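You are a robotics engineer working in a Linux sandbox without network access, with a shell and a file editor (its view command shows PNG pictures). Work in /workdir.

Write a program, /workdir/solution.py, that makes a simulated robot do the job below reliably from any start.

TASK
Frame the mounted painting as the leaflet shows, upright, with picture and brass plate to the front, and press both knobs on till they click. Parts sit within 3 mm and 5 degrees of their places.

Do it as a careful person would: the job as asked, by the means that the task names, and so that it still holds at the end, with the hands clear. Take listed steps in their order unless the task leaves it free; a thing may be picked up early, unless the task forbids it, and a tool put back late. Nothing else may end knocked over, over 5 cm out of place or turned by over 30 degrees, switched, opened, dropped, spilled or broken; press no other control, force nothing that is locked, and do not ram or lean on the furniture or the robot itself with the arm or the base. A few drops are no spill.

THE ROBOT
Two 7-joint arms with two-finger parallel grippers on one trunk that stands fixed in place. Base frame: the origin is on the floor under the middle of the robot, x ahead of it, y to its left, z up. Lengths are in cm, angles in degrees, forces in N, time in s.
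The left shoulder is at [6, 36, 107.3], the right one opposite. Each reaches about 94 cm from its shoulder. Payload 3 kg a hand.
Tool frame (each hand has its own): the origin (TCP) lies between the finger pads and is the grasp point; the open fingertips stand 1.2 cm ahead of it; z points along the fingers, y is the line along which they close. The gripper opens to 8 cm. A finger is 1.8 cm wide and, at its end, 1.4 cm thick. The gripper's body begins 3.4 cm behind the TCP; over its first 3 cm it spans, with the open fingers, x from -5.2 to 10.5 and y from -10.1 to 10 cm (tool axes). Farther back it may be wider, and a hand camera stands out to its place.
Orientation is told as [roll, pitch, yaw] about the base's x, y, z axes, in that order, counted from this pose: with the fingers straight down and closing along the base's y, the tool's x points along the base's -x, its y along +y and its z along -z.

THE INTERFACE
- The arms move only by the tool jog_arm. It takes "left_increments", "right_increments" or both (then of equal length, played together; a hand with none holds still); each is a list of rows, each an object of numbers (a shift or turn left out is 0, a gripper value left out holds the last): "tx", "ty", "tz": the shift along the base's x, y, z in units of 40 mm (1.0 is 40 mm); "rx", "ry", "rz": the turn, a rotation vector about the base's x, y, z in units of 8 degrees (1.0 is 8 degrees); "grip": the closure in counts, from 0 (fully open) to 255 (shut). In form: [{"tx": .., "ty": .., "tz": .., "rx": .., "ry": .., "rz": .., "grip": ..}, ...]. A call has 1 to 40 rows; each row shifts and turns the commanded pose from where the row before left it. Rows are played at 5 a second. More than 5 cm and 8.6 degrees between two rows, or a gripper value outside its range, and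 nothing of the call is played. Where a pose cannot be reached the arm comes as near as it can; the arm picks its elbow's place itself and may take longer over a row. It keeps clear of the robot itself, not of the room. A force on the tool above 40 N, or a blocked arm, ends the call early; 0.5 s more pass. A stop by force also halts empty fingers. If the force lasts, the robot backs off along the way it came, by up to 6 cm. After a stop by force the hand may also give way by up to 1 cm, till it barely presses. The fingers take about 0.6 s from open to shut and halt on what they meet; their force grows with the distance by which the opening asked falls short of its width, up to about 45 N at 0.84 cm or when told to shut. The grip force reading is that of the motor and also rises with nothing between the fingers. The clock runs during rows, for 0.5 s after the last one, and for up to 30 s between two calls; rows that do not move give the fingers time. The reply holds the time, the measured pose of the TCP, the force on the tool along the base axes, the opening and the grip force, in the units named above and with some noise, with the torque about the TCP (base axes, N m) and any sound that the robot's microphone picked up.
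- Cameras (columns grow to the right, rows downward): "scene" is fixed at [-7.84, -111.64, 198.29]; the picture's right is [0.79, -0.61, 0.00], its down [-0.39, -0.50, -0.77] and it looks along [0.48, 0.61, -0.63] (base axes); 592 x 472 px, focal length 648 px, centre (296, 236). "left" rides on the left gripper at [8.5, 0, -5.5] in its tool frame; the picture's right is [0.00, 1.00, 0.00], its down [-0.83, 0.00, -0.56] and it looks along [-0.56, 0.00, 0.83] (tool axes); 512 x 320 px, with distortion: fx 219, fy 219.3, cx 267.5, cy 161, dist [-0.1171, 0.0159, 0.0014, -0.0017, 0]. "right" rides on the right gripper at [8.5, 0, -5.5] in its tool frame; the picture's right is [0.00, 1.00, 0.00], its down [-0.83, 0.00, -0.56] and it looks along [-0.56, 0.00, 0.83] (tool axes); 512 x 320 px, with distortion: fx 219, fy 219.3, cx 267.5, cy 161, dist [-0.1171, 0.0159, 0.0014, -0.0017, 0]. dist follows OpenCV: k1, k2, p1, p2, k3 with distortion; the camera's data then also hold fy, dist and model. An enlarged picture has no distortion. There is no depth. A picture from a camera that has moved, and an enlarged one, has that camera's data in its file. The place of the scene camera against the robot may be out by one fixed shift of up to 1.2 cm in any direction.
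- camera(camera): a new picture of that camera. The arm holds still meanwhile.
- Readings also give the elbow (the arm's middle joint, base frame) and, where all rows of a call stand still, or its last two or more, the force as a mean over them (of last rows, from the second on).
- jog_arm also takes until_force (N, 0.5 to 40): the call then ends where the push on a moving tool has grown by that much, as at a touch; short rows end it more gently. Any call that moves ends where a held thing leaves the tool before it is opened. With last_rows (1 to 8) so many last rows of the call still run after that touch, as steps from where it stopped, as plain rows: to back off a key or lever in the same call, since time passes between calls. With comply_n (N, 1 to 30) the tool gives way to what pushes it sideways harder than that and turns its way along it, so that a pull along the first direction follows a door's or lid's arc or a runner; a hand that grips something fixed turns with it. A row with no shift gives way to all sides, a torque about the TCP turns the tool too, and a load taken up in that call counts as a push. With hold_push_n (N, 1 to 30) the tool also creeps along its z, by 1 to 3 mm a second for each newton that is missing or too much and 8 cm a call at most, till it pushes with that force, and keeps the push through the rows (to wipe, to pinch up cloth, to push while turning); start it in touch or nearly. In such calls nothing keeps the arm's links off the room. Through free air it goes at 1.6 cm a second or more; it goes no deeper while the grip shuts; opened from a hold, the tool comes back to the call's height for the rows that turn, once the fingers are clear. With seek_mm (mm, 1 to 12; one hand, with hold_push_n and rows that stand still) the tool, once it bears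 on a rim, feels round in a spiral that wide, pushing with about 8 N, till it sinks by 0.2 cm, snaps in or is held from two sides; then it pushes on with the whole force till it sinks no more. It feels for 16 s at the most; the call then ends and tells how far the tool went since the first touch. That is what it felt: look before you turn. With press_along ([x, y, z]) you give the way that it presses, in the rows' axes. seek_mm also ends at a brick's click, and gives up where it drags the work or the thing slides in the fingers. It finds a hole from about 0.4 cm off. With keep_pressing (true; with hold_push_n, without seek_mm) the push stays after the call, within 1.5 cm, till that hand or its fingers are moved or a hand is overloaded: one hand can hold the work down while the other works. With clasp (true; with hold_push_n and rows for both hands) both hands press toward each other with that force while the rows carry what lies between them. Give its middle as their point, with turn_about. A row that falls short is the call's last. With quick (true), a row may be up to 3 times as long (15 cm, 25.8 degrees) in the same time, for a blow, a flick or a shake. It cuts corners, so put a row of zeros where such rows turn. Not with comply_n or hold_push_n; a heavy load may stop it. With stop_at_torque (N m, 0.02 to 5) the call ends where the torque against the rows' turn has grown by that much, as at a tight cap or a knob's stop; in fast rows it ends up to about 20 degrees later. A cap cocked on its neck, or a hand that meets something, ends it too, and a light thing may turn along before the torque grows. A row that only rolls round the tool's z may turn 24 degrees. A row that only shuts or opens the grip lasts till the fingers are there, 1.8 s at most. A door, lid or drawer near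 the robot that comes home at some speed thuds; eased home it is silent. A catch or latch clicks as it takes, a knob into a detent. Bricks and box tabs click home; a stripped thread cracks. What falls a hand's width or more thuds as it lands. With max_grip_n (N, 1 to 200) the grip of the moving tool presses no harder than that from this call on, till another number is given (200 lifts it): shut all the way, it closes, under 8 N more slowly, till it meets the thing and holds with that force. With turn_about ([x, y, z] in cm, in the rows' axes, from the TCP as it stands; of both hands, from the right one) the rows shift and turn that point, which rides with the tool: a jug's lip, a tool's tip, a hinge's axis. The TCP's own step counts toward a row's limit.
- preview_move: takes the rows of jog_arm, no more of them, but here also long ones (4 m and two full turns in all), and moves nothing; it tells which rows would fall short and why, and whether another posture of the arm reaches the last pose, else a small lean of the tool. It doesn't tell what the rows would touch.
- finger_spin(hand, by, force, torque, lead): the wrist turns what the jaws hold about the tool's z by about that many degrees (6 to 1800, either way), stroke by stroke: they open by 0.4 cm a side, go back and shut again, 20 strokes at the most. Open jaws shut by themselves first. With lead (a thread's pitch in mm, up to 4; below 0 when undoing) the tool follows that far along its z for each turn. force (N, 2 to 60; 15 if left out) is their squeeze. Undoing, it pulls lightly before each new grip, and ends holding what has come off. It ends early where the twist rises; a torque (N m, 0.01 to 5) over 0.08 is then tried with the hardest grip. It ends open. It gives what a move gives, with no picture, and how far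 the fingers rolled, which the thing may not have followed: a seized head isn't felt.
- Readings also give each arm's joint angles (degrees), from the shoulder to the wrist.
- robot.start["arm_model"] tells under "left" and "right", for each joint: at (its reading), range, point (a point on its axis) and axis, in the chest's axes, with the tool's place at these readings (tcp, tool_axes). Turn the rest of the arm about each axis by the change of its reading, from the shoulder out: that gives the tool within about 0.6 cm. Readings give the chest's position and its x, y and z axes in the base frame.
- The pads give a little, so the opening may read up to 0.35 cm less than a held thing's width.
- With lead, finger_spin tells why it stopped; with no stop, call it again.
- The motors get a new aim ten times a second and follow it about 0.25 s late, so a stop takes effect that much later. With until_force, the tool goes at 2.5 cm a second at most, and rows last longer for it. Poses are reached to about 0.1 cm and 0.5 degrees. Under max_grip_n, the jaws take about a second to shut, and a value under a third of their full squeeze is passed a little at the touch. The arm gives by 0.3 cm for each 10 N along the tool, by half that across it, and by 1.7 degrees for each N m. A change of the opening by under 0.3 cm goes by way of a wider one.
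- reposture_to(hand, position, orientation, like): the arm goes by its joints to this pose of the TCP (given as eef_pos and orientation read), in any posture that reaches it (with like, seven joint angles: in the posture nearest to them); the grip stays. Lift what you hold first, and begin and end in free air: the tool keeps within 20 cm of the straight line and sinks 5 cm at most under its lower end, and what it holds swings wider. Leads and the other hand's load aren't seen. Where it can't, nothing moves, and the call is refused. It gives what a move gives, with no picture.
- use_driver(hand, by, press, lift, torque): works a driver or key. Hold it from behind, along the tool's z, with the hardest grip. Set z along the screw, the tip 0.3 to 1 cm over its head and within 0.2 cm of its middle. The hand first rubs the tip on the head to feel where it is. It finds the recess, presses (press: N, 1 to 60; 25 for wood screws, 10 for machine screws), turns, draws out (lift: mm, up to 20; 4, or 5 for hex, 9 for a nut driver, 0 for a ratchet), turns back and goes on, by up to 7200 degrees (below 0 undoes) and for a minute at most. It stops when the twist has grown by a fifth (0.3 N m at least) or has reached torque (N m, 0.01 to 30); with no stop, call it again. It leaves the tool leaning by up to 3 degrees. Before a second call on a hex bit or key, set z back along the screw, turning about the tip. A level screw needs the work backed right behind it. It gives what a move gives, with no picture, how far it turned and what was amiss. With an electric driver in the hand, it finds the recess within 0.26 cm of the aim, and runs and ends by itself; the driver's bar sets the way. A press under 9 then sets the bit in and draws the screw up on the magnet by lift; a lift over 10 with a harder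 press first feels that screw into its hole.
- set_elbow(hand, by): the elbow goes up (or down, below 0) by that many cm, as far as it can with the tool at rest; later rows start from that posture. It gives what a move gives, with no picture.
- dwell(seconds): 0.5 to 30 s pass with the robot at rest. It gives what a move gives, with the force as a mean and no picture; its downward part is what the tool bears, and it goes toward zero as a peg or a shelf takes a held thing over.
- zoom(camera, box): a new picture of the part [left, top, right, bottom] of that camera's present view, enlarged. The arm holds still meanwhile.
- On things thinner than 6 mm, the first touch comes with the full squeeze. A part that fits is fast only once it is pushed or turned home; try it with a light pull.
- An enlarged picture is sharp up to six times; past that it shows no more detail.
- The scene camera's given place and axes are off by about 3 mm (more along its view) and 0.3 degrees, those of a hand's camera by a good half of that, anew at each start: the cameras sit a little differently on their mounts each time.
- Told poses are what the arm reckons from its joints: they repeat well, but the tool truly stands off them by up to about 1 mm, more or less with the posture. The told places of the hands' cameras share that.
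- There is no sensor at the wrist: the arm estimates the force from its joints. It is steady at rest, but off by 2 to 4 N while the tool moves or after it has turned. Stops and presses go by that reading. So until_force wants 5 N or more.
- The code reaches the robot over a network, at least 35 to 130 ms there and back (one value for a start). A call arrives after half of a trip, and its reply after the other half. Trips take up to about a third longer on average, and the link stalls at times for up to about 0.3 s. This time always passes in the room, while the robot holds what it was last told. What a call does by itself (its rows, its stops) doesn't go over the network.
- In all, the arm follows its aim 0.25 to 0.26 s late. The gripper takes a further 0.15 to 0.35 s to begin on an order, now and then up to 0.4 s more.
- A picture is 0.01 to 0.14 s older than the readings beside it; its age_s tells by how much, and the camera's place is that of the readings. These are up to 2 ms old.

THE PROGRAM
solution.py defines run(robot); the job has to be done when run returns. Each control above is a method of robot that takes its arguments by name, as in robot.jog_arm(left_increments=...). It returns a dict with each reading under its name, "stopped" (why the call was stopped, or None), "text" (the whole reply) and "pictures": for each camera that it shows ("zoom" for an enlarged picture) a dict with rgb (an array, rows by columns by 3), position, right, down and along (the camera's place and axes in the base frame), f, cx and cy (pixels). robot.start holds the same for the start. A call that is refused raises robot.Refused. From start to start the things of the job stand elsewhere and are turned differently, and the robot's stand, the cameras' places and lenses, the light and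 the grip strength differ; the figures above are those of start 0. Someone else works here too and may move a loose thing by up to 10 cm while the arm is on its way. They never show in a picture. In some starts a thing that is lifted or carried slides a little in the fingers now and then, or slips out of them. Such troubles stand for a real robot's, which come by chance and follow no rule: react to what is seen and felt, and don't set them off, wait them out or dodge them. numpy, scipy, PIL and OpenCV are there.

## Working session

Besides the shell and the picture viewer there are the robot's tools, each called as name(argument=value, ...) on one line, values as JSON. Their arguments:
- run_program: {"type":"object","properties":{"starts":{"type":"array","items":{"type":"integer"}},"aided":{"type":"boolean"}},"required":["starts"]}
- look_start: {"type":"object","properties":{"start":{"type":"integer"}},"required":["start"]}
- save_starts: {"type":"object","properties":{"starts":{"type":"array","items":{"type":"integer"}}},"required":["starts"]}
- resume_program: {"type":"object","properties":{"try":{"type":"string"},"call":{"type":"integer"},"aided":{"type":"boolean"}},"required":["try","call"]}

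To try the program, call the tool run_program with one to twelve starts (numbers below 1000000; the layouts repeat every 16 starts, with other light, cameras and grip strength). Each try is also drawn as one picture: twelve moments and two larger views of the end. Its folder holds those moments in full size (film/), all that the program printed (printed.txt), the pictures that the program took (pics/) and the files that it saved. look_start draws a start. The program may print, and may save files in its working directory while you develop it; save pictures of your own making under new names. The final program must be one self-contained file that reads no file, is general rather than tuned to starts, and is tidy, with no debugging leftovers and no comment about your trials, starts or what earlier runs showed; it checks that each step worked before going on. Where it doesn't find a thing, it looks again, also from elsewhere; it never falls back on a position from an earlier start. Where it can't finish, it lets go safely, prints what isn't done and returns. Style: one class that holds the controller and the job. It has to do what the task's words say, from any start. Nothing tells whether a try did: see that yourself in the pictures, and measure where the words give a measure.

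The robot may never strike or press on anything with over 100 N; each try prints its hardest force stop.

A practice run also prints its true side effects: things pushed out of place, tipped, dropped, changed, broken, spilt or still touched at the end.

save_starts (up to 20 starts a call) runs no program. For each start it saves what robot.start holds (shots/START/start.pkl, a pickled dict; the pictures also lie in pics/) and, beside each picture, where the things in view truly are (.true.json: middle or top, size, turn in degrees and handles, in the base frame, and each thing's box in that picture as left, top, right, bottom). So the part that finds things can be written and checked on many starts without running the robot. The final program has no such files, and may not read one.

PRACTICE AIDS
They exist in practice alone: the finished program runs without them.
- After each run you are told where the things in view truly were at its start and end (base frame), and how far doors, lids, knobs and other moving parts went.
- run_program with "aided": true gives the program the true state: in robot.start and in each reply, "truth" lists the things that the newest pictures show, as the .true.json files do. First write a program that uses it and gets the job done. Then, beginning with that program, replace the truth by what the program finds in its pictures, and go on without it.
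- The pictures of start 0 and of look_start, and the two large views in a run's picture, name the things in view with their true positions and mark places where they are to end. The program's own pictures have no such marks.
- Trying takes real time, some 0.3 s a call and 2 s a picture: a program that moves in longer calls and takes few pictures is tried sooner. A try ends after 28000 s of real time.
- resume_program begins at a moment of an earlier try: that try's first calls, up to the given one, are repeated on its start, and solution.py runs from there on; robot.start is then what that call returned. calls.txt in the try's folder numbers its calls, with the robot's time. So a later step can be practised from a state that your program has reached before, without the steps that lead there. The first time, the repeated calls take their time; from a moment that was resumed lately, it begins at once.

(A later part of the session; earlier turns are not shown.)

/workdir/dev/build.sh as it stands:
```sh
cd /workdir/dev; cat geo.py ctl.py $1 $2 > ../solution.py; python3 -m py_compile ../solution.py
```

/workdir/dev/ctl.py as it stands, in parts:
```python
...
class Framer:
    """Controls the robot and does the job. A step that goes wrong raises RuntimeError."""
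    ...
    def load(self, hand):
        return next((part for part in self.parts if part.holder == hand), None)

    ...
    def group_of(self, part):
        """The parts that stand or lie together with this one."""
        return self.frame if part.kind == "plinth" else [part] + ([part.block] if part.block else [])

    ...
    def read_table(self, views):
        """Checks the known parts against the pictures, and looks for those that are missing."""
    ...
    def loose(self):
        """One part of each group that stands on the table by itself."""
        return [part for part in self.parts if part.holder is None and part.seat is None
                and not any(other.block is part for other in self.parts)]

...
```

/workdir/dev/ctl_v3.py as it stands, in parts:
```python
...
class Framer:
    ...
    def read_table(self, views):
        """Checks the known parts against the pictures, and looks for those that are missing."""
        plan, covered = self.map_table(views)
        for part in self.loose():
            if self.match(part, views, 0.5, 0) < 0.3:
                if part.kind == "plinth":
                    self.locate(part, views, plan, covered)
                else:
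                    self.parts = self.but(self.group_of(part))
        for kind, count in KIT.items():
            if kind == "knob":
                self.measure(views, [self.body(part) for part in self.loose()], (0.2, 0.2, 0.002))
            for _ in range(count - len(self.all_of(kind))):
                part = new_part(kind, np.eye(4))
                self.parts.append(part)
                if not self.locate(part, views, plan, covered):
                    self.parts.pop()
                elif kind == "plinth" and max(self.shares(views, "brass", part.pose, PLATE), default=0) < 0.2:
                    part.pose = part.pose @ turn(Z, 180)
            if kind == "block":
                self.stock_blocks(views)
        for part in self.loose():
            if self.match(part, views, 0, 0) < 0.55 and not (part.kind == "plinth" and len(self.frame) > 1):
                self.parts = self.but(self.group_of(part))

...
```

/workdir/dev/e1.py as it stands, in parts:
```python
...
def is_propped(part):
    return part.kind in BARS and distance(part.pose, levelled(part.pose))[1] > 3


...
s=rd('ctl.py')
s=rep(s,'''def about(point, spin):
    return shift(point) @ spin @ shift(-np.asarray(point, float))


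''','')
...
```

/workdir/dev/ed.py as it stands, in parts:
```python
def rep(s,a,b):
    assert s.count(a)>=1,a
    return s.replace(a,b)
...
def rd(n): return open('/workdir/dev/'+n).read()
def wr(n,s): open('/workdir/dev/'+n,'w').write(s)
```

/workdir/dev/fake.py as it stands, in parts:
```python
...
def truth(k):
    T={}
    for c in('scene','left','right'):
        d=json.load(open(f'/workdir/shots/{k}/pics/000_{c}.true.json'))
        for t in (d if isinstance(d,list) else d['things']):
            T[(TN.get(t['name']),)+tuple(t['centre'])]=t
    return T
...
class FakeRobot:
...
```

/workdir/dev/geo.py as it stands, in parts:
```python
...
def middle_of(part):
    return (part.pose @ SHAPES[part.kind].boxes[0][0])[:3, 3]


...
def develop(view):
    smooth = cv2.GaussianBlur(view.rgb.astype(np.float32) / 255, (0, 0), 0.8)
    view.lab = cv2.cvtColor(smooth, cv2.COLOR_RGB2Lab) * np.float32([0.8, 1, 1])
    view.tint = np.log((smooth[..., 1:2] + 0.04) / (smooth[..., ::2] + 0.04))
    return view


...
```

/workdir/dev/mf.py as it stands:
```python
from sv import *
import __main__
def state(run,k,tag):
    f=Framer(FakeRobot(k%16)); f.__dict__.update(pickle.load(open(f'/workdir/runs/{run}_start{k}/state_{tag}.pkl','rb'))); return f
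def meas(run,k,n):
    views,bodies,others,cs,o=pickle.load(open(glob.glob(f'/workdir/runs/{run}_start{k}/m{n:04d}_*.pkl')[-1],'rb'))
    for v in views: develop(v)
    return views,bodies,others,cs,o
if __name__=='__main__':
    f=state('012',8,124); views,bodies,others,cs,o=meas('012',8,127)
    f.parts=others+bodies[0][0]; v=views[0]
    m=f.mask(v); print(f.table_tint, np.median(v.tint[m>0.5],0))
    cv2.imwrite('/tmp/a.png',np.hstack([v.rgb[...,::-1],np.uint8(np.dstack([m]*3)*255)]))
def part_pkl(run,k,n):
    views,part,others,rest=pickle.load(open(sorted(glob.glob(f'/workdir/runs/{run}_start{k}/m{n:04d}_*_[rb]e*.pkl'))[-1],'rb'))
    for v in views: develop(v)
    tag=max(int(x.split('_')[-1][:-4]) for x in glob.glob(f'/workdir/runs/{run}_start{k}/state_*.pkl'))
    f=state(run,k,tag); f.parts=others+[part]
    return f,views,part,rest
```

```bash
cd /workdir/dev; export OMP_NUM_THREADS=1 OPENBLAS_NUM_THREADS=1
python3 - <<'E'
from ed import *
rep('ctl.py','''        return self.frame if part.kind == "plinth" else [part] + ([part.block] if part.block else [])''','''        if part.kind == "plinth":
            return [part] + [other for other in self.parts if other.seat is not None]
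        return [part] + ([part.block] if part.block else [])''')
E
cat sv.py | head -40; cat ed.py; sed -n 1,40p fake.py
```

```text
from fake import *
import glob
def load(k):
    f=glob.glob(f'/workdir/runs/01[01]_start{k+16}/survey_*.pkl')[0]
    views,T=pickle.load(open(f,'rb'))
    for v in views: develop(v)
    return views,T
def relab(v):
    v.lab=cv2.cvtColor(cv2.GaussianBlur(v.rgb.astype(np.float32)/255,(0,0),0.8),cv2.COLOR_RGB2Lab)*np.float32([0.8,1,1])
def tile(ims,cols):
    h=max(i.shape[0] for i in ims);w=max(i.shape[1] for i in ims)
    M=np.zeros((-(-len(ims)//cols)*h,cols*w,3),np.uint8)
    for k,i in enumerate(ims):
        r,c=divmod(k,cols); M[r*h:r*h+i.shape[0],c*w:c*w+i.shape[1]]=i if i.ndim==3 else i[...,None]
    return M
def rep(s,a,b):
    assert s.count(a)>=1,a
    return s.replace(a,b)
def span(s,a,b,new):
    i=s.index(a); j=s.index(b,i); return s[:i]+new+s[j:]
def rd(n): return open('/workdir/dev/'+n).read()
def wr(n,s): open('/workdir/dev/'+n,'w').write(s)
import sys,pickle,json,time,traceback,importlib.util,warnings
warnings.filterwarnings('ignore')
import numpy as np
np.set_printoptions(precision=2, suppress=True, linewidth=200)
src=open('/workdir/dev/geo.py').read()+open('/workdir/dev/ctl.py').read()
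import os
if not os.path.exists('/tmp/sol_fake.py') or open('/tmp/sol_fake.py').read()!=src: open('/tmp/sol_fake.py','w').write(src)
sys.path.insert(0,'/tmp')
from sol_fake import *
import sol_fake as S
TN={'frame plinth':'plinth','grooved post':'post','clear pane':'pane','window mount':'mount','mounted painting':'painting','backing board':'board','top rail':'rail','brass knob':'knob','slotted block':'block','framing leaflet':'leaflet'}
def truth(k):
    T={}
    for c in('scene','left','right'):
        d=json.load(open(f'/workdir/shots/{k}/pics/000_{c}.true.json'))
        for t in (d if isinstance(d,list) else d['things']):
            T[(TN.get(t['name']),)+tuple(t['centre'])]=t
    return T
def part_of(kind,c,yaw):
    P=placed(*c,yaw+90)
    P=P@{'plinth':shift(0,0,1.2),'post':turn(Y,90)@turn(Z,180)@shift(0,0,-9.2),'rail':shift(0,0,-.7),'knob':shift(0,0,-1.1),'block':shift(0,0,-1.3),'leaflet':shift(-7,0,-13.3)@turn(Y,25)}.get(kind,shift(0,0,-8.9))
    return new_part(kind,P)
class Refused(Exception): pass
class FakeRobot:
    Refused=Refused
    def __init__(s,k):
        s.start=pickle.load(open(f'/workdir/shots/{k}/start.pkl','rb'))
        s.chain={h:arm_chain(s.start,h) for h in HANDS}
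        s.q={h:np.array(s.start[h+'_joint angles']) for h in HANDS}; s.w={h:8.0 for h in HANDS}; s.n=0; s.next_width=0
    def tool(s,h): return forward(s.chain[h],s.q[h])[0,6]@s.chain[h].tool
    def reply(s,stopped=None):
        s.n+=1
        r={'stopped':stopped,'text':'','time':s.n}
        for h in HANDS:
            T=s.tool(h); r[h+'_eef_pos']=T[:3,3].tolist(); r[h+'_orientation']=Rotation.from_matrix((T@inverse(DOWN))[:3,:3]).as_euler('xyz',degrees=True).tolist()
            r[h+'_joint angles']=s.q[h].tolist(); r[h+'_grip_width']=s.w[h]; r[h+'_force']=[0,0,0]; r[h+'_ft_torque']=[0,0,0]
        return r
    def reposture_to(s,hand,position,orientation,like):
        s.q[hand]=np.array(like); return s.reply()
    def dwell(s,seconds): return s.reply()Traceback (most recent call last):
  File "<stdin>", line 2, in <module>
  File "/workdir/dev/ed.py", line 2, in rep
    assert s.count(a)>=1,a
           ^^^^^^^^^^^^^
AssertionError:         return self.frame if part.kind == "plinth" else [part] + ([part.block] if part.block else [])
```

```bash
cd /workdir/dev; export OMP_NUM_THREADS=1 OPENBLAS_NUM_THREADS=1
python3 - <<'E'
from ed import *
wr('ctl.py',rep(rd('ctl.py'),'''        return self.frame if part.kind == "plinth" else [part] + ([part.block] if part.block else [])''','''        if part.kind == "plinth":
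            return [part] + [other for other in self.parts if other.seat is not None]
        return [part] + ([part.block] if part.block else [])'''))
E
cat > first.py <<'E'
from mf import *
for k in map(int,sys.argv[2:]):
    fn=sorted(glob.glob(f'/workdir/runs/{sys.argv[1]}_start{k}/survey_*.pkl'),key=lambda s:int(s.split('_')[-1][:-4]))[0]
    views,parts,tint=pickle.load(open(fn,'rb'))
    for v in views: develop(v)
    f=Framer(FakeRobot(k%16)); f.parts,f.table_tint=parts,tint
    t=time.process_time(); f.read_table(views)
    T=truth(k%16); err=[]
    for p in f.parts:
        c=[np.linalg.norm(np.array(key[1:3])-middle_of(p)[:2]) for key in T if key[0]==p.kind]
        if c and min(c)>0.5: err.append((p.kind,round(min(c),1)))
    print(k,len(f.parts),err,[p.kind for p in f.loose() if is_propped(p)],round(time.process_time()-t),'s',flush=True)
E
python3 -c "import fake"
(python3 first.py 022 49 51 66 67 73 74 > /tmp/o1.txt 2>&1 &); python3 first.py 022 75 76 77 78 79 80 > /tmp/o2.txt 2>&1; sleep 15; cat /tmp/o1.txt /tmp/o2.txt
```

```text
49 15 [('block', np.float64(16.3)), ('block', np.float64(32.3))] [] 50 s
51 15 [('block', np.float64(52.6)), ('block', np.float64(51.4))] [] 45 s
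66 15 [('block', np.float64(15.9)), ('block', np.float64(21.8))] [] 35 s
67 15 [('block', np.float64(52.6)), ('block', np.float64(51.4))] [] 52 s
73 15 [('block', np.float64(22.3))] [] 44 s
74 15 [('block', np.float64(68.0)), ('block', np.float64(24.2)), ('block', np.float64(56.2))] [] 32 s
75 15 [('block', np.float64(17.2))] [] 52 s
76 15 [('block', np.float64(14.8))] [] 43 s
77 15 [('block', np.float64(14.8)), ('block', np.float64(10.8))] [] 48 s
78 15 [('block', np.float64(24.2))] [] 50 s
79 15 [('block', np.float64(20.2))] [] 47 s
80 15 [] [] 49 s
```

```bash
cd /workdir/dev; sh build.sh dbg.py && echo built
```

```text
built
```

run_program(starts=[49,51,66,67,73,74,75,76,77,78,79,80])

```text
start 49: the program ran to its end; ended at 915 s after 584 calls; force stops 0; side effects: none; picture: runs/023_start49/film.png
truly, at the start (base frame, cm): frame plinth middle [77.9, -19.0, 76.2], turned -92.0 degrees; grooved post middle [70.6, 2.7, 76.6], turned -117.0 degrees; grooved post middle [71.7, -36.6, 76.6], turned -98.0 degrees; clear pane middle [76.4, -55.0, 84.5], turned -93.0 degrees; window mount middle [72.0, 16.9, 84.5], turned -65.0 degrees; mounted painting middle [91.5, -26.3, 84.5], turned -99.0 degrees; backing board middle [86.8, 10.1, 84.5], turned -97.0 degrees; top rail middle [62.9, -14.8, 75.7], turned -94.0 degrees; brass knob middle [68.3, -11.7, 76.1], turned -103.0 degrees; brass knob middle [69.9, -17.0, 76.1], turned -98.0 degrees; slotted block middle [71.8, 16.8, 76.3], turned -65.0 degrees; slotted block middle [86.6, 10.1, 76.3], turned -97.0 degrees
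truly, at the end (base frame, cm): frame plinth middle [64.3, -6.3, 76.2], turned -90.0 degrees; grooved post middle [64.3, 0.6, 86.6], turned -90.0 degrees; grooved post middle [64.2, -13.2, 86.6], turned 90.0 degrees; clear pane middle [63.3, -6.2, 86.3], turned -90.0 degrees; window mount middle [63.9, -6.2, 86.3], turned -90.0 degrees; mounted painting middle [64.6, -6.3, 86.3], turned -90.0 degrees; backing board middle [65.3, -6.2, 86.3], turned -90.0 degrees; top rail middle [64.3, -6.3, 96.0], turned -90.0 degrees; brass knob middle [64.3, 0.6, 97.8], turned -14.0 degrees; brass knob middle [64.2, -13.2, 97.8], turned -10.0 degrees
The painting is framed.
 undone [] []

start 51: the program ran to its end; ended at 1569 s after 930 calls; force stops 0; side effects: none; picture: runs/023_start51/film.png
truly, at the start (base frame, cm): frame plinth middle [81.8, -17.7, 76.2], turned -105.0 degrees; grooved post middle [70.9, 2.6, 76.6], turned -87.0 degrees; grooved post middle [76.2, -32.9, 76.6], turned -91.0 degrees; clear pane middle [65.6, -41.2, 84.5], turned -128.0 degrees; window mount middle [75.7, 13.2, 84.5], turned -84.0 degrees; mounted painting middle [84.7, -45.2, 84.5], turned -120.0 degrees; backing board middle [88.5, 6.1, 84.5], turned -76.0 degrees; top rail middle [63.8, -17.1, 75.7], turned -94.0 degrees; brass knob middle [70.5, -14.0, 76.1], turned -78.0 degrees; brass knob middle [72.0, -24.3, 76.1], turned -93.0 degrees; slotted block middle [65.7, -41.2, 76.3], turned -128.0 degrees; slotted block middle [75.6, 13.2, 76.3], turned -84.0 degrees; slotted block middle [84.6, -45.1, 76.3], turned -120.0 degrees
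truly, at the end (base frame, cm): frame plinth middle [65.8, -9.7, 76.2], turned -96.0 degrees; grooved post middle [66.6, -2.8, 86.6], turned -96.0 degrees; grooved post middle [65.1, -16.5, 86.6], turned 84.0 degrees; clear pane middle [64.9, -9.6, 86.3], turned -96.0 degrees; window mount middle [65.5, -9.7, 86.3], turned -96.0 degrees; mounted painting middle [66.1, -9.7, 86.3], turned -96.0 degrees; backing board middle [66.8, -9.8, 86.3], turned -96.0 degrees; top rail middle [68.5, -10.5, 95.7], turned -120.0 degrees; brass knob middle [72.1, -62.0, 76.1], turned -78.0 degrees; brass knob middle [69.3, -3.9, 78.5], turned 32.0 degrees
Not done: the knob is not in its place; the knob is not in its place.
[352 582s]    m0352_060_painting_best 0.97 [-0.08 -0.02  2.48  0.02  0.09 -0.01] NOTE slid
[440 712s]    m0440_084_pane_best 0.77 [ 0.11 -0.01  1.16  0.01  1.37 -0.01] NOTE slid
[514 821s] NOTE ['heard: thud', 'stopped (right hand): the held thing left the tool; the commanded pose is now the measured one']
[515 823s] TROUBLE the knob slipped out of the right hand ['present', 'travel', '<genexpr>', 'swing', 'check_loads']
[566 937s] TROUBLE the knob is not where it was ['hush', 'examine', 'refind', 'hush', 'refind']
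[599 994s] TROUBLE the knob is not where it was ['hush', 'examine', 'refind', 'hush', 'refind']
[632 1051s] TROUBLE the knob is not where it was ['hush', 'examine', 'refind', 'hush', 'refind']
[666 1111s] TROUBLE the knob is not where it was ['hush', 'examine', 'refind', 'hush', 'refind']
[696 1163s] TROUBLE the knob is not where it was ['hush', 'examine', 'refind', 'hush', 'refind']
[730 1222s] TROUBLE the knob is not where it was ['hush', 'examine', 'refind', 'hush', 'refind']
[764 1282s] TROUBLE the knob is not where it was ['hush', 'examine', 'refind', 'hush', 'refind']
[797 1340s] TROUBLE the knob is not where it was ['hush', 'examine', 'refind', 'hush', 'refind']
[826 1387s] TROUBLE the knob is not where it was ['hush', 'examine', 'refind', 'hush', 'refind']
[856 1442s] TROUBLE the left arm was stopped on its way ['examine', 'look_at', 'travel', '<genexpr>', 'swing']
[891 1499s] TROUBLE the knob is not where it was ['hush', 'examine', 'refind', 'hush', 'refind']
[926 1560s] TROUBLE the knob is not where it was ['hush', 'examine', 'refind', 'hush', 'refind']
 undone ['knob', 'knob'] []

start 66: the program ran to its end; ended at 863 s after 569 calls; force stops 0; side effects: none; picture: runs/023_start66/film.png
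truly, at the start (base frame, cm): frame plinth middle [80.0, -16.7, 76.2], turned -103.0 degrees; grooved post middle [76.3, -1.7, 76.6], turned -88.0 degrees; grooved post middle [77.9, -33.1, 76.6], turned -97.0 degrees; clear pane middle [67.9, -46.3, 84.5], turned -112.0 degrees; window mount middle [67.1, 13.9, 84.5], turned -93.0 degrees; mounted painting middle [84.1, -45.2, 84.5], turned -67.0 degrees; backing board middle [87.5, 6.7, 84.5], turned -96.0 degrees; top rail middle [60.4, -17.6, 75.7], turned -104.0 degrees; brass knob middle [70.6, -6.9, 76.1], turned -87.0 degrees; brass knob middle [67.7, -12.8, 76.1], turned -61.0 degrees; slotted block middle [68.1, -46.3, 76.3], turned -112.0 degrees; slotted block middle [66.9, 13.9, 76.3], turned -93.0 degrees; slotted block middle [84.0, -45.3, 76.3], turned -67.0 degrees
truly, at the end (base frame, cm): frame plinth middle [64.4, -6.1, 76.2], turned -90.0 degrees; grooved post middle [64.4, 0.8, 86.6], turned -90.0 degrees; grooved post middle [64.4, -13.1, 86.6], turned 90.0 degrees; clear pane middle [63.4, -6.1, 86.3], turned -90.0 degrees; window mount middle [64.0, -6.2, 86.3], turned -90.0 degrees; mounted painting middle [64.7, -6.1, 86.3], turned -90.0 degrees; backing board middle [65.4, -6.2, 86.3], turned -90.0 degrees; top rail middle [64.4, -6.2, 96.0], turned -90.0 degrees; brass knob middle [64.4, -13.1, 97.8], turned 1.0 degrees; brass knob middle [64.4, 0.8, 97.8], turned 39.0 degrees
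The painting is framed.
 undone [] []

start 67: the program ran to its end; ended at 1430 s after 945 calls; force stops 0; side effects: none; picture: runs/023_start67/film.png
truly, at the start (base frame, cm): frame plinth middle [81.8, -17.7, 76.2], turned -105.0 degrees; grooved post middle [70.9, 2.6, 76.6], turned -87.0 degrees; grooved post middle [76.2, -32.9, 76.6], turned -91.0 degrees; clear pane middle [65.6, -41.2, 84.5], turned -128.0 degrees; window mount middle [75.7, 13.2, 84.5], turned -84.0 degrees; mounted painting middle [84.7, -45.2, 84.5], turned -120.0 degrees; backing board middle [88.5, 6.1, 84.5], turned -76.0 degrees; top rail middle [63.8, -17.1, 75.7], turned -94.0 degrees; brass knob middle [70.5, -14.0, 76.1], turned -78.0 degrees; brass knob middle [72.0, -24.3, 76.1], turned -93.0 degrees; slotted block middle [65.7, -41.2, 76.3], turned -128.0 degrees; slotted block middle [75.6, 13.2, 76.3], turned -84.0 degrees; slotted block middle [84.6, -45.1, 76.3], turned -120.0 degrees
truly, at the end (base frame, cm): frame plinth middle [65.1, -6.5, 76.2], turned -91.0 degrees; grooved post middle [65.2, 0.5, 86.6], turned -91.0 degrees; grooved post middle [64.9, -13.4, 86.6], turned 89.0 degrees; clear pane middle [64.1, -6.4, 86.3], turned -91.0 degrees; window mount middle [64.8, -6.4, 86.3], turned -91.0 degrees; mounted painting middle [65.4, -6.4, 86.3], turned -91.0 degrees; backing board middle [66.1, -6.5, 86.3], turned -91.0 degrees; top rail middle [65.0, -6.4, 96.0], turned -91.0 degrees; brass knob middle [64.9, -13.4, 97.8], turned -79.0 degrees; brass knob middle [65.2, 0.5, 97.8], turned -74.0 degrees
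The painting is framed.
[529 817s] TROUBLE the knob slipped out of the right hand ['present', 'fetch', 'pick', 'glide', 'check_loads']
[621 956s] TROUBLE no hand can bring the knob to its place ['install', 'install', 'present', 'fetch']
[703 1077s] TROUBLE no hand can bring the knob to its place ['install', 'install', 'present', 'fetch']
[790 1206s] TROUBLE no hand can bring the knob to its place ['install', 'install', 'present', 'fetch']
 undone [] []

start 73: the program ran to its end; ended at 1016 s after 617 calls; force stops 0; side effects: none; picture: runs/023_start73/film.png
truly, at the start (base frame, cm): frame plinth middle [77.6, -15.4, 76.2], turned -85.0 degrees; grooved post middle [67.5, 1.0, 76.6], turned -97.0 degrees; grooved post middle [75.2, -29.8, 76.6], turned -91.0 degrees; clear pane middle [70.4, -48.6, 84.5], turned -53.0 degrees; window mount middle [69.0, 19.4, 84.5], turned -75.0 degrees; mounted painting middle [83.3, -44.0, 84.5], turned -122.0 degrees; backing board middle [87.5, 7.1, 84.5], turned -95.0 degrees; top rail middle [59.9, -22.8, 75.7], turned -88.0 degrees; brass knob middle [65.5, -11.2, 76.1], turned -83.0 degrees; brass knob middle [65.8, -23.3, 76.1], turned -106.0 degrees; slotted block middle [68.9, 19.4, 76.3], turned -75.0 degrees; slotted block middle [70.6, -48.5, 76.3], turned -53.0 degrees
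truly, at the end (base frame, cm): frame plinth middle [64.5, -6.1, 76.2], turned -90.0 degrees; grooved post middle [64.5, 0.8, 86.6], turned -90.0 degrees; grooved post middle [64.5, -13.0, 86.6], turned 90.0 degrees; clear pane middle [63.5, -6.1, 86.3], turned -90.0 degrees; window mount middle [64.2, -6.1, 86.3], turned -90.0 degrees; mounted painting middle [64.8, -6.1, 86.3], turned -90.0 degrees; backing board middle [65.5, -6.1, 86.3], turned -90.0 degrees; top rail middle [64.5, -6.1, 96.0], turned -90.0 degrees; brass knob middle [64.5, 0.8, 97.8], turned 39.0 degrees; brass knob middle [64.5, -13.0, 97.8], turned -13.0 degrees
The painting is framed.
[215 382s] TROUBLE the post slipped out of the right hand ['present', 'fetch', 'pick', 'glide', 'check_loads']
 undone [] []

start 74: the program ran to its end; ended at 824 s after 545 calls; force stops 0; side effects: none; picture: runs/023_start74/film.png
truly, at the start (base frame, cm): frame plinth middle [79.0, -18.9, 76.2], turned -83.0 degrees; grooved post middle [72.3, -1.0, 76.6], turned -108.0 degrees; grooved post middle [76.8, -32.8, 76.6], turned -89.0 degrees; clear pane middle [80.0, -55.6, 84.5], turned -81.0 degrees; window mount middle [67.6, 11.1, 84.5], turned -64.0 degrees; mounted painting middle [86.2, -41.9, 84.5], turned -109.0 degrees; backing board middle [91.1, 5.6, 84.5], turned -119.0 degrees; top rail middle [59.8, -15.9, 75.7], turned -95.0 degrees; brass knob middle [69.9, -8.6, 76.1], turned -89.0 degrees; brass knob middle [68.1, -24.8, 76.1], turned -78.0 degrees; slotted block middle [67.4, 11.0, 76.3], turned -64.0 degrees; slotted block middle [91.0, 5.6, 76.3], turned -119.0 degrees
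truly, at the end (base frame, cm): frame plinth middle [64.6, -6.9, 76.2], turned -90.0 degrees; grooved post middle [64.6, -13.8, 86.6], turned 91.0 degrees; grooved post middle [64.5, 0.0, 86.6], turned -90.0 degrees; clear pane middle [63.6, -6.9, 86.3], turned -90.0 degrees; window mount middle [64.2, -6.9, 86.3], turned -89.0 degrees; mounted painting middle [64.8, -6.9, 86.3], turned -90.0 degrees; backing board middle [65.5, -6.9, 86.3], turned -89.0 degrees; top rail middle [64.5, -6.9, 96.0], turned -90.0 degrees; brass knob middle [64.5, 0.0, 97.8], turned -29.0 degrees; brass knob middle [64.6, -13.8, 97.8], turned -16.0 degrees
The painting is framed.
 undone [] []

start 75: the program ran to its end; ended at 890 s after 573 calls; force stops 0; side effects: none; picture: runs/023_start75/film.png
truly, at the start (base frame, cm): frame plinth middle [78.0, -14.3, 76.2], turned -94.0 degrees; grooved post middle [75.9, -0.7, 76.6], turned -90.0 degrees; grooved post middle [69.2, -33.6, 76.6], turned -89.0 degrees; clear pane middle [68.8, -49.5, 84.5], turned -111.0 degrees; window mount middle [74.1, 17.2, 84.5], turned -104.0 degrees; mounted painting middle [88.2, -43.5, 84.5], turned -80.0 degrees; backing board middle [87.6, 6.6, 84.5], turned -74.0 degrees; top rail middle [62.8, -15.3, 75.7], turned -98.0 degrees; brass knob middle [69.7, -8.6, 76.1], turned -77.0 degrees; brass knob middle [68.7, -17.1, 76.1], turned -101.0 degrees; slotted block middle [74.0, 17.2, 76.3], turned -104.0 degrees; slotted block middle [69.0, -49.5, 76.3], turned -111.0 degrees
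truly, at the end (base frame, cm): frame plinth middle [64.2, -6.1, 76.2], turned -90.0 degrees; grooved post middle [64.3, 0.9, 86.6], turned -91.0 degrees; grooved post middle [64.2, -13.0, 86.6], turned 89.0 degrees; clear pane middle [63.2, -6.1, 86.3], turned -91.0 degrees; window mount middle [63.8, -6.1, 86.3], turned -90.0 degrees; mounted painting middle [64.5, -6.1, 86.3], turned -91.0 degrees; backing board middle [65.2, -6.1, 86.3], turned -90.0 degrees; top rail middle [64.2, -6.1, 96.0], turned -90.0 degrees; brass knob middle [64.2, -13.0, 97.8], turned -63.0 degrees; brass knob middle [64.3, 0.9, 97.8], turned -13.0 degrees
The painting is framed.
 undone [] []

start 76: the program ran to its end; ended at 964 s after 611 calls; force stops 0; side effects: none; picture: runs/023_start76/film.png
truly, at the start (base frame, cm): frame plinth middle [79.6, -15.2, 76.2], turned -99.0 degrees; grooved post middle [68.3, 1.8, 76.6], turned -75.0 degrees; grooved post middle [69.4, -29.8, 76.6], turned -91.0 degrees; clear pane middle [68.1, -43.0, 84.5], turned -116.0 degrees; window mount middle [78.0, 17.4, 84.5], turned -81.0 degrees; mounted painting middle [85.7, -42.2, 84.5], turned -72.0 degrees; backing board middle [90.2, 9.2, 84.5], turned -73.0 degrees; top rail middle [60.6, -12.9, 75.7], turned -90.0 degrees; brass knob middle [66.8, -9.2, 76.1], turned -91.0 degrees; brass knob middle [70.8, -11.4, 76.1], turned -83.0 degrees; slotted block middle [68.3, -43.1, 76.3], turned -116.0 degrees; slotted block middle [77.8, 17.3, 76.3], turned -81.0 degrees
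truly, at the end (base frame, cm): frame plinth middle [64.8, -6.6, 76.2], turned -88.0 degrees; grooved post middle [64.6, 0.4, 86.6], turned -88.0 degrees; grooved post middle [65.0, -13.5, 86.6], turned 92.0 degrees; clear pane middle [63.8, -6.6, 86.3], turned -88.0 degrees; window mount middle [64.4, -6.6, 86.3], turned -88.0 degrees; mounted painting middle [65.0, -6.6, 86.3], turned -88.0 degrees; backing board middle [65.8, -6.6, 86.3], turned -88.0 degrees; top rail middle [64.7, -6.6, 96.0], turned -88.0 degrees; brass knob middle [64.6, 0.4, 97.8], turned -58.0 degrees; brass knob middle [65.0, -13.5, 97.8], turned 9.0 degrees
The painting is framed.
[134 246s] TROUBLE the knob is not where it was ['grip', 'grip', 'refind', 'hush', 'refind']
 undone [] []

start 77: the program ran to its end; ended at 933 s after 621 calls; force stops 0; side effects: none; picture: runs/023_start77/film.png
truly, at the start (base frame, cm): frame plinth middle [82.6, -18.5, 76.2], turned -87.0 degrees; grooved post middle [67.8, 0.1, 76.6], turned -88.0 degrees; grooved post middle [75.9, -32.7, 76.6], turned -90.0 degrees; clear pane middle [76.5, -42.7, 84.5], turned -69.0 degrees; window mount middle [71.0, 17.9, 84.5], turned -128.0 degrees; mounted painting middle [87.4, -41.6, 84.5], turned -112.0 degrees; backing board middle [83.7, 10.2, 84.5], turned -88.0 degrees; top rail middle [61.7, -17.3, 75.7], turned -104.0 degrees; brass knob middle [72.3, -10.8, 76.1], turned -98.0 degrees; brass knob middle [70.9, -24.9, 76.1], turned -121.0 degrees; slotted block middle [70.9, 18.0, 76.3], turned -128.0 degrees; slotted block middle [83.5, 10.2, 76.3], turned -88.0 degrees; slotted block middle [76.6, -42.7, 76.3], turned -69.0 degrees
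truly, at the end (base frame, cm): frame plinth middle [64.2, -6.1, 76.2], turned -90.0 degrees; grooved post middle [64.2, 0.9, 86.6], turned -90.0 degrees; grooved post middle [64.2, -13.0, 86.6], turned 90.0 degrees; clear pane middle [63.1, -6.1, 86.3], turned -90.0 degrees; window mount middle [63.8, -6.1, 86.3], turned -90.0 degrees; mounted painting middle [64.4, -6.0, 86.3], turned -90.0 degrees; backing board middle [65.1, -6.0, 86.3], turned -90.0 degrees; top rail middle [64.1, -6.1, 96.0], turned -90.0 degrees; brass knob middle [64.2, -13.0, 97.8], turned 2.0 degrees; brass knob middle [64.2, 0.9, 97.8], turned -2.0 degrees
The painting is framed.
[543 813s] TROUBLE the fingers missed the knob ['present', 'fetch', 'pick', 'grip', 'grip']
 undone [] []

start 78: the program ran to its end; ended at 916 s after 620 calls; force stops 0; side effects: none; picture: runs/023_start78/film.png
truly, at the start (base frame, cm): frame plinth middle [83.1, -14.8, 76.2], turned -107.0 degrees; grooved post middle [74.9, -0.7, 76.6], turned -90.0 degrees; grooved post middle [71.5, -32.1, 76.6], turned -104.0 degrees; clear pane middle [70.2, -43.4, 84.5], turned -60.0 degrees; window mount middle [70.4, 11.2, 84.5], turned -68.0 degrees; mounted painting middle [94.5, -41.1, 84.5], turned -85.0 degrees; backing board middle [83.4, 6.7, 84.5], turned -66.0 degrees; top rail middle [60.6, -17.0, 75.7], turned -84.0 degrees; brass knob middle [66.3, -10.8, 76.1], turned -87.0 degrees; brass knob middle [69.8, -23.6, 76.1], turned -58.0 degrees; slotted block middle [70.4, -43.3, 76.3], turned -60.0 degrees; slotted block middle [70.2, 11.1, 76.3], turned -68.0 degrees
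truly, at the end (base frame, cm): frame plinth middle [64.7, -6.0, 76.2], turned -93.0 degrees; grooved post middle [65.0, 0.9, 86.6], turned -92.0 degrees; grooved post middle [64.4, -12.9, 86.6], turned 87.0 degrees; clear pane middle [63.7, -5.9, 86.3], turned -92.0 degrees; window mount middle [64.4, -5.9, 86.3], turned -92.0 degrees; mounted painting middle [65.1, -6.0, 86.3], turned -92.0 degrees; backing board middle [65.7, -6.0, 86.3], turned -92.0 degrees; top rail middle [64.6, -6.0, 96.0], turned -92.0 degrees; brass knob middle [65.0, 0.9, 97.8], turned -178.0 degrees; brass knob middle [64.4, -12.9, 97.8], turned -61.0 degrees
The painting is framed.
 undone [] []

start 79: the program ran to its end; ended at 1104 s after 690 calls; force stops 0; side effects: none; picture: runs/023_start79/film.png
truly, at the start (base frame, cm): frame plinth middle [77.2, -16.1, 76.2], turned -86.0 degrees; grooved post middle [74.2, 3.5, 76.6], turned -87.0 degrees; grooved post middle [68.7, -31.6, 76.6], turned -89.0 degrees; clear pane middle [72.9, -51.6, 84.5], turned -101.0 degrees; window mount middle [73.7, 16.2, 84.5], turned -55.0 degrees; mounted painting middle [83.5, -44.6, 84.5], turned -115.0 degrees; backing board middle [92.3, 8.6, 84.5], turned -80.0 degrees; top rail middle [61.0, -16.4, 75.7], turned -97.0 degrees; brass knob middle [69.1, -9.5, 76.1], turned -71.0 degrees; brass knob middle [68.3, -17.9, 76.1], turned -85.0 degrees; slotted block middle [73.5, 16.1, 76.3], turned -55.0 degrees; slotted block middle [92.2, 8.5, 76.3], turned -80.0 degrees
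truly, at the end (base frame, cm): frame plinth middle [64.2, -6.2, 76.2], turned -90.0 degrees; grooved post middle [64.2, 0.7, 86.6], turned -90.0 degrees; grooved post middle [64.2, -13.1, 86.6], turned 90.0 degrees; clear pane middle [63.2, -6.2, 86.3], turned -90.0 degrees; window mount middle [63.9, -6.2, 86.3], turned -90.0 degrees; mounted painting middle [64.5, -6.2, 86.3], turned -90.0 degrees; backing board middle [65.2, -6.2, 86.3], turned -90.0 degrees; top rail middle [64.2, -6.2, 96.0], turned -90.0 degrees; brass knob middle [64.2, -13.1, 97.8], turned -145.0 degrees; brass knob middle [64.2, 0.7, 97.8], turned -167.0 degrees
The painting is framed.
[117 224s] TROUBLE the post slipped out of the left hand ['park', 'park', 'pick', 'glide', 'check_loads']
[181 338s] TROUBLE the fingers missed the knob ['park', 'park', 'pick', 'grip', 'grip']
[550 908s]    m0550_090_pane_best 0.87 [ 0.13 -0.01  2.07  0.01  0.8  -0.01] NOTE slid
 undone [] []

start 80: the program ran to its end; ended at 1124 s after 720 calls; force stops 0; side effects: none; picture: runs/023_start80/film.png
truly, at the start (base frame, cm): frame plinth middle [83.1, -18.1, 76.2], turned -72.0 degrees; grooved post middle [82.2, -0.5, 76.6], turned -97.0 degrees; grooved post middle [75.9, -32.7, 76.6], turned -90.0 degrees; clear pane middle [68.7, -47.7, 84.5], turned -103.0 degrees; window mount middle [74.9, 18.5, 84.5], turned -85.0 degrees; mounted painting middle [84.6, -40.3, 84.5], turned -90.0 degrees; backing board middle [89.9, 10.3, 84.5], turned -100.0 degrees; top rail middle [61.5, -14.6, 75.7], turned -101.0 degrees; brass knob middle [68.2, -11.0, 76.1], turned -82.0 degrees; brass knob middle [72.3, -21.7, 76.1], turned -74.0 degrees; slotted block middle [74.7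, 18.5, 76.3], turned -85.0 degrees; slotted block middle [89.8, 10.3, 76.3], turned -100.0 degrees
truly, at the end (base frame, cm): frame plinth middle [65.1, -6.7, 76.2], turned -94.0 degrees; grooved post middle [65.6, 0.2, 86.6], turned -93.0 degrees; grooved post middle [64.7, -13.6, 86.6], turned 86.0 degrees; clear pane middle [64.1, -6.6, 86.3], turned -94.0 degrees; window mount middle [64.8, -6.7, 86.3], turned -94.0 degrees; mounted painting middle [65.4, -6.7, 86.3], turned -94.0 degrees; backing board middle [66.1, -6.8, 86.3], turned -94.0 degrees; top rail middle [65.1, -6.7, 96.0], turned -94.0 degrees; brass knob middle [65.6, 0.2, 97.8], turned -80.0 degrees; brass knob middle [64.7, -13.6, 97.8], turned 41.0 degrees
The painting is framed.
[69 134s] TROUBLE the knob is not where it was ['hush', 'examine', 'refind', 'hush', 'refind']
[171 315s] TROUBLE the knob slipped out of the right hand ['park', 'park', 'pick', 'glide', 'check_loads']
[611 956s] TROUBLE the knob slipped out of the left hand ['present', 'fetch', 'pick', 'glide', 'check_loads']
 undone [] []
```

```bash
cd /workdir/dev; ./lg 023 51 500 570 200 | cut -c1-220 | head -70; ./lg 023 51 826 860 220 | head -40
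```

```text
[507 807s] m0507_105_knob_refind 0.92 [-0. -0.07 0. -0. 0. 0.93] up 1.0
[509 812s] jog right {'uf': 9} [77.99, -58.2, 76.45] F [-1.1, 0.5, 1.8] w 4.24 []
[510 812s] m0510_106_knob_still 0.98 54 [-0.04 0.06 0. -0. -0. -2.74]
[511 814s] hold right knob at [-0.01 -0.01 1.47] z [-0. -0. -1.] w 2.03 tool [ 78. -58.2 76.47] q [-14. 62. -5. 68. 6. 51. -49.]
[514 821s] rep right {} [64.7, 0.44, 101.97] F [2.5, 1.7, 0.1] w 0.0 ['heard: thud', 'stopped (right hand): the held thing left the tool; the commanded pose is now the measured one']
[514 821s] NOTE ['heard: thud', 'stopped (right hand): the held thing left the tool; the commanded pose is now the measured one']
[515 823s] TROUBLE the knob slipped out of the right hand ['present', 'travel', '<genexpr>', 'swing', 'check_loads']
[540 862s] SURVEY 14 [('leaflet', [103.0, -16.9, 88.2]), ('plinth', [64.5, -6.4, 76.1]), ('block', [65.6, -41.2, 76.2]), ('block', [75.6, 13.2, 76.3]), ('block', [87.2, 8.4, 76.3]), ('block', [84.4, -
[559 908s] SURVEY 15 [('leaflet', [103.1, -16.9, 88.2]), ('plinth', [64.5, -6.3, 76.1]), ('block', [65.6, -41.2, 76.2]), ('block', [75.6, 13.2, 76.3]), ('block', [87.2, 8.4, 76.3]), ('block', [84.5, -
[566 937s] m0566_107_knob_refind 0.21 [ 0. -0. 0. 0. -0. 0.] up 1.0
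[566 937s] TROUBLE the knob is not where it was ['hush', 'examine', 'refind', 'hush', 'refind']
[826 1387s] m0826_115_knob_refind 0.19 [-0. 0. 0. 0. -0. 0.] up 1.0
[826 1387s] TROUBLE the knob is not where it was ['hush', 'examine', 'refind', 'hush', 'refind']
[852 1433s] SURVEY 15 [('leaflet', [103.0, -17.0, 88.2]), ('plinth', [66.0, -9.7, 76.2]), ('block', [65.6, -41.3, 76.2]), ('block', [75.7, 13.2, 76.3]), ('block', [87.2, 8.4, 76.3]), ('block', [84.5, -45.1, 76.3]), ('kno
[856 1442s] rep left {} [87.67, 0.29, 87.4] F [-1.7, 3.1, -1.1] w 8.0 ['the left forearm leant on something, up to 20 N', 'stopped (left hand): the arm was blocked (forearm on something outside); the commanded pose is no
[856 1442s] TROUBLE the left arm was stopped on its way ['examine', 'look_at', 'travel', '<genexpr>', 'swing']
[857 1443s] rep left {} [85.59, 10.06, 100.46] F [-1.3, 2.2, -2.0] w 8.0 ['the left forearm leant on something, up to 11 N']
```

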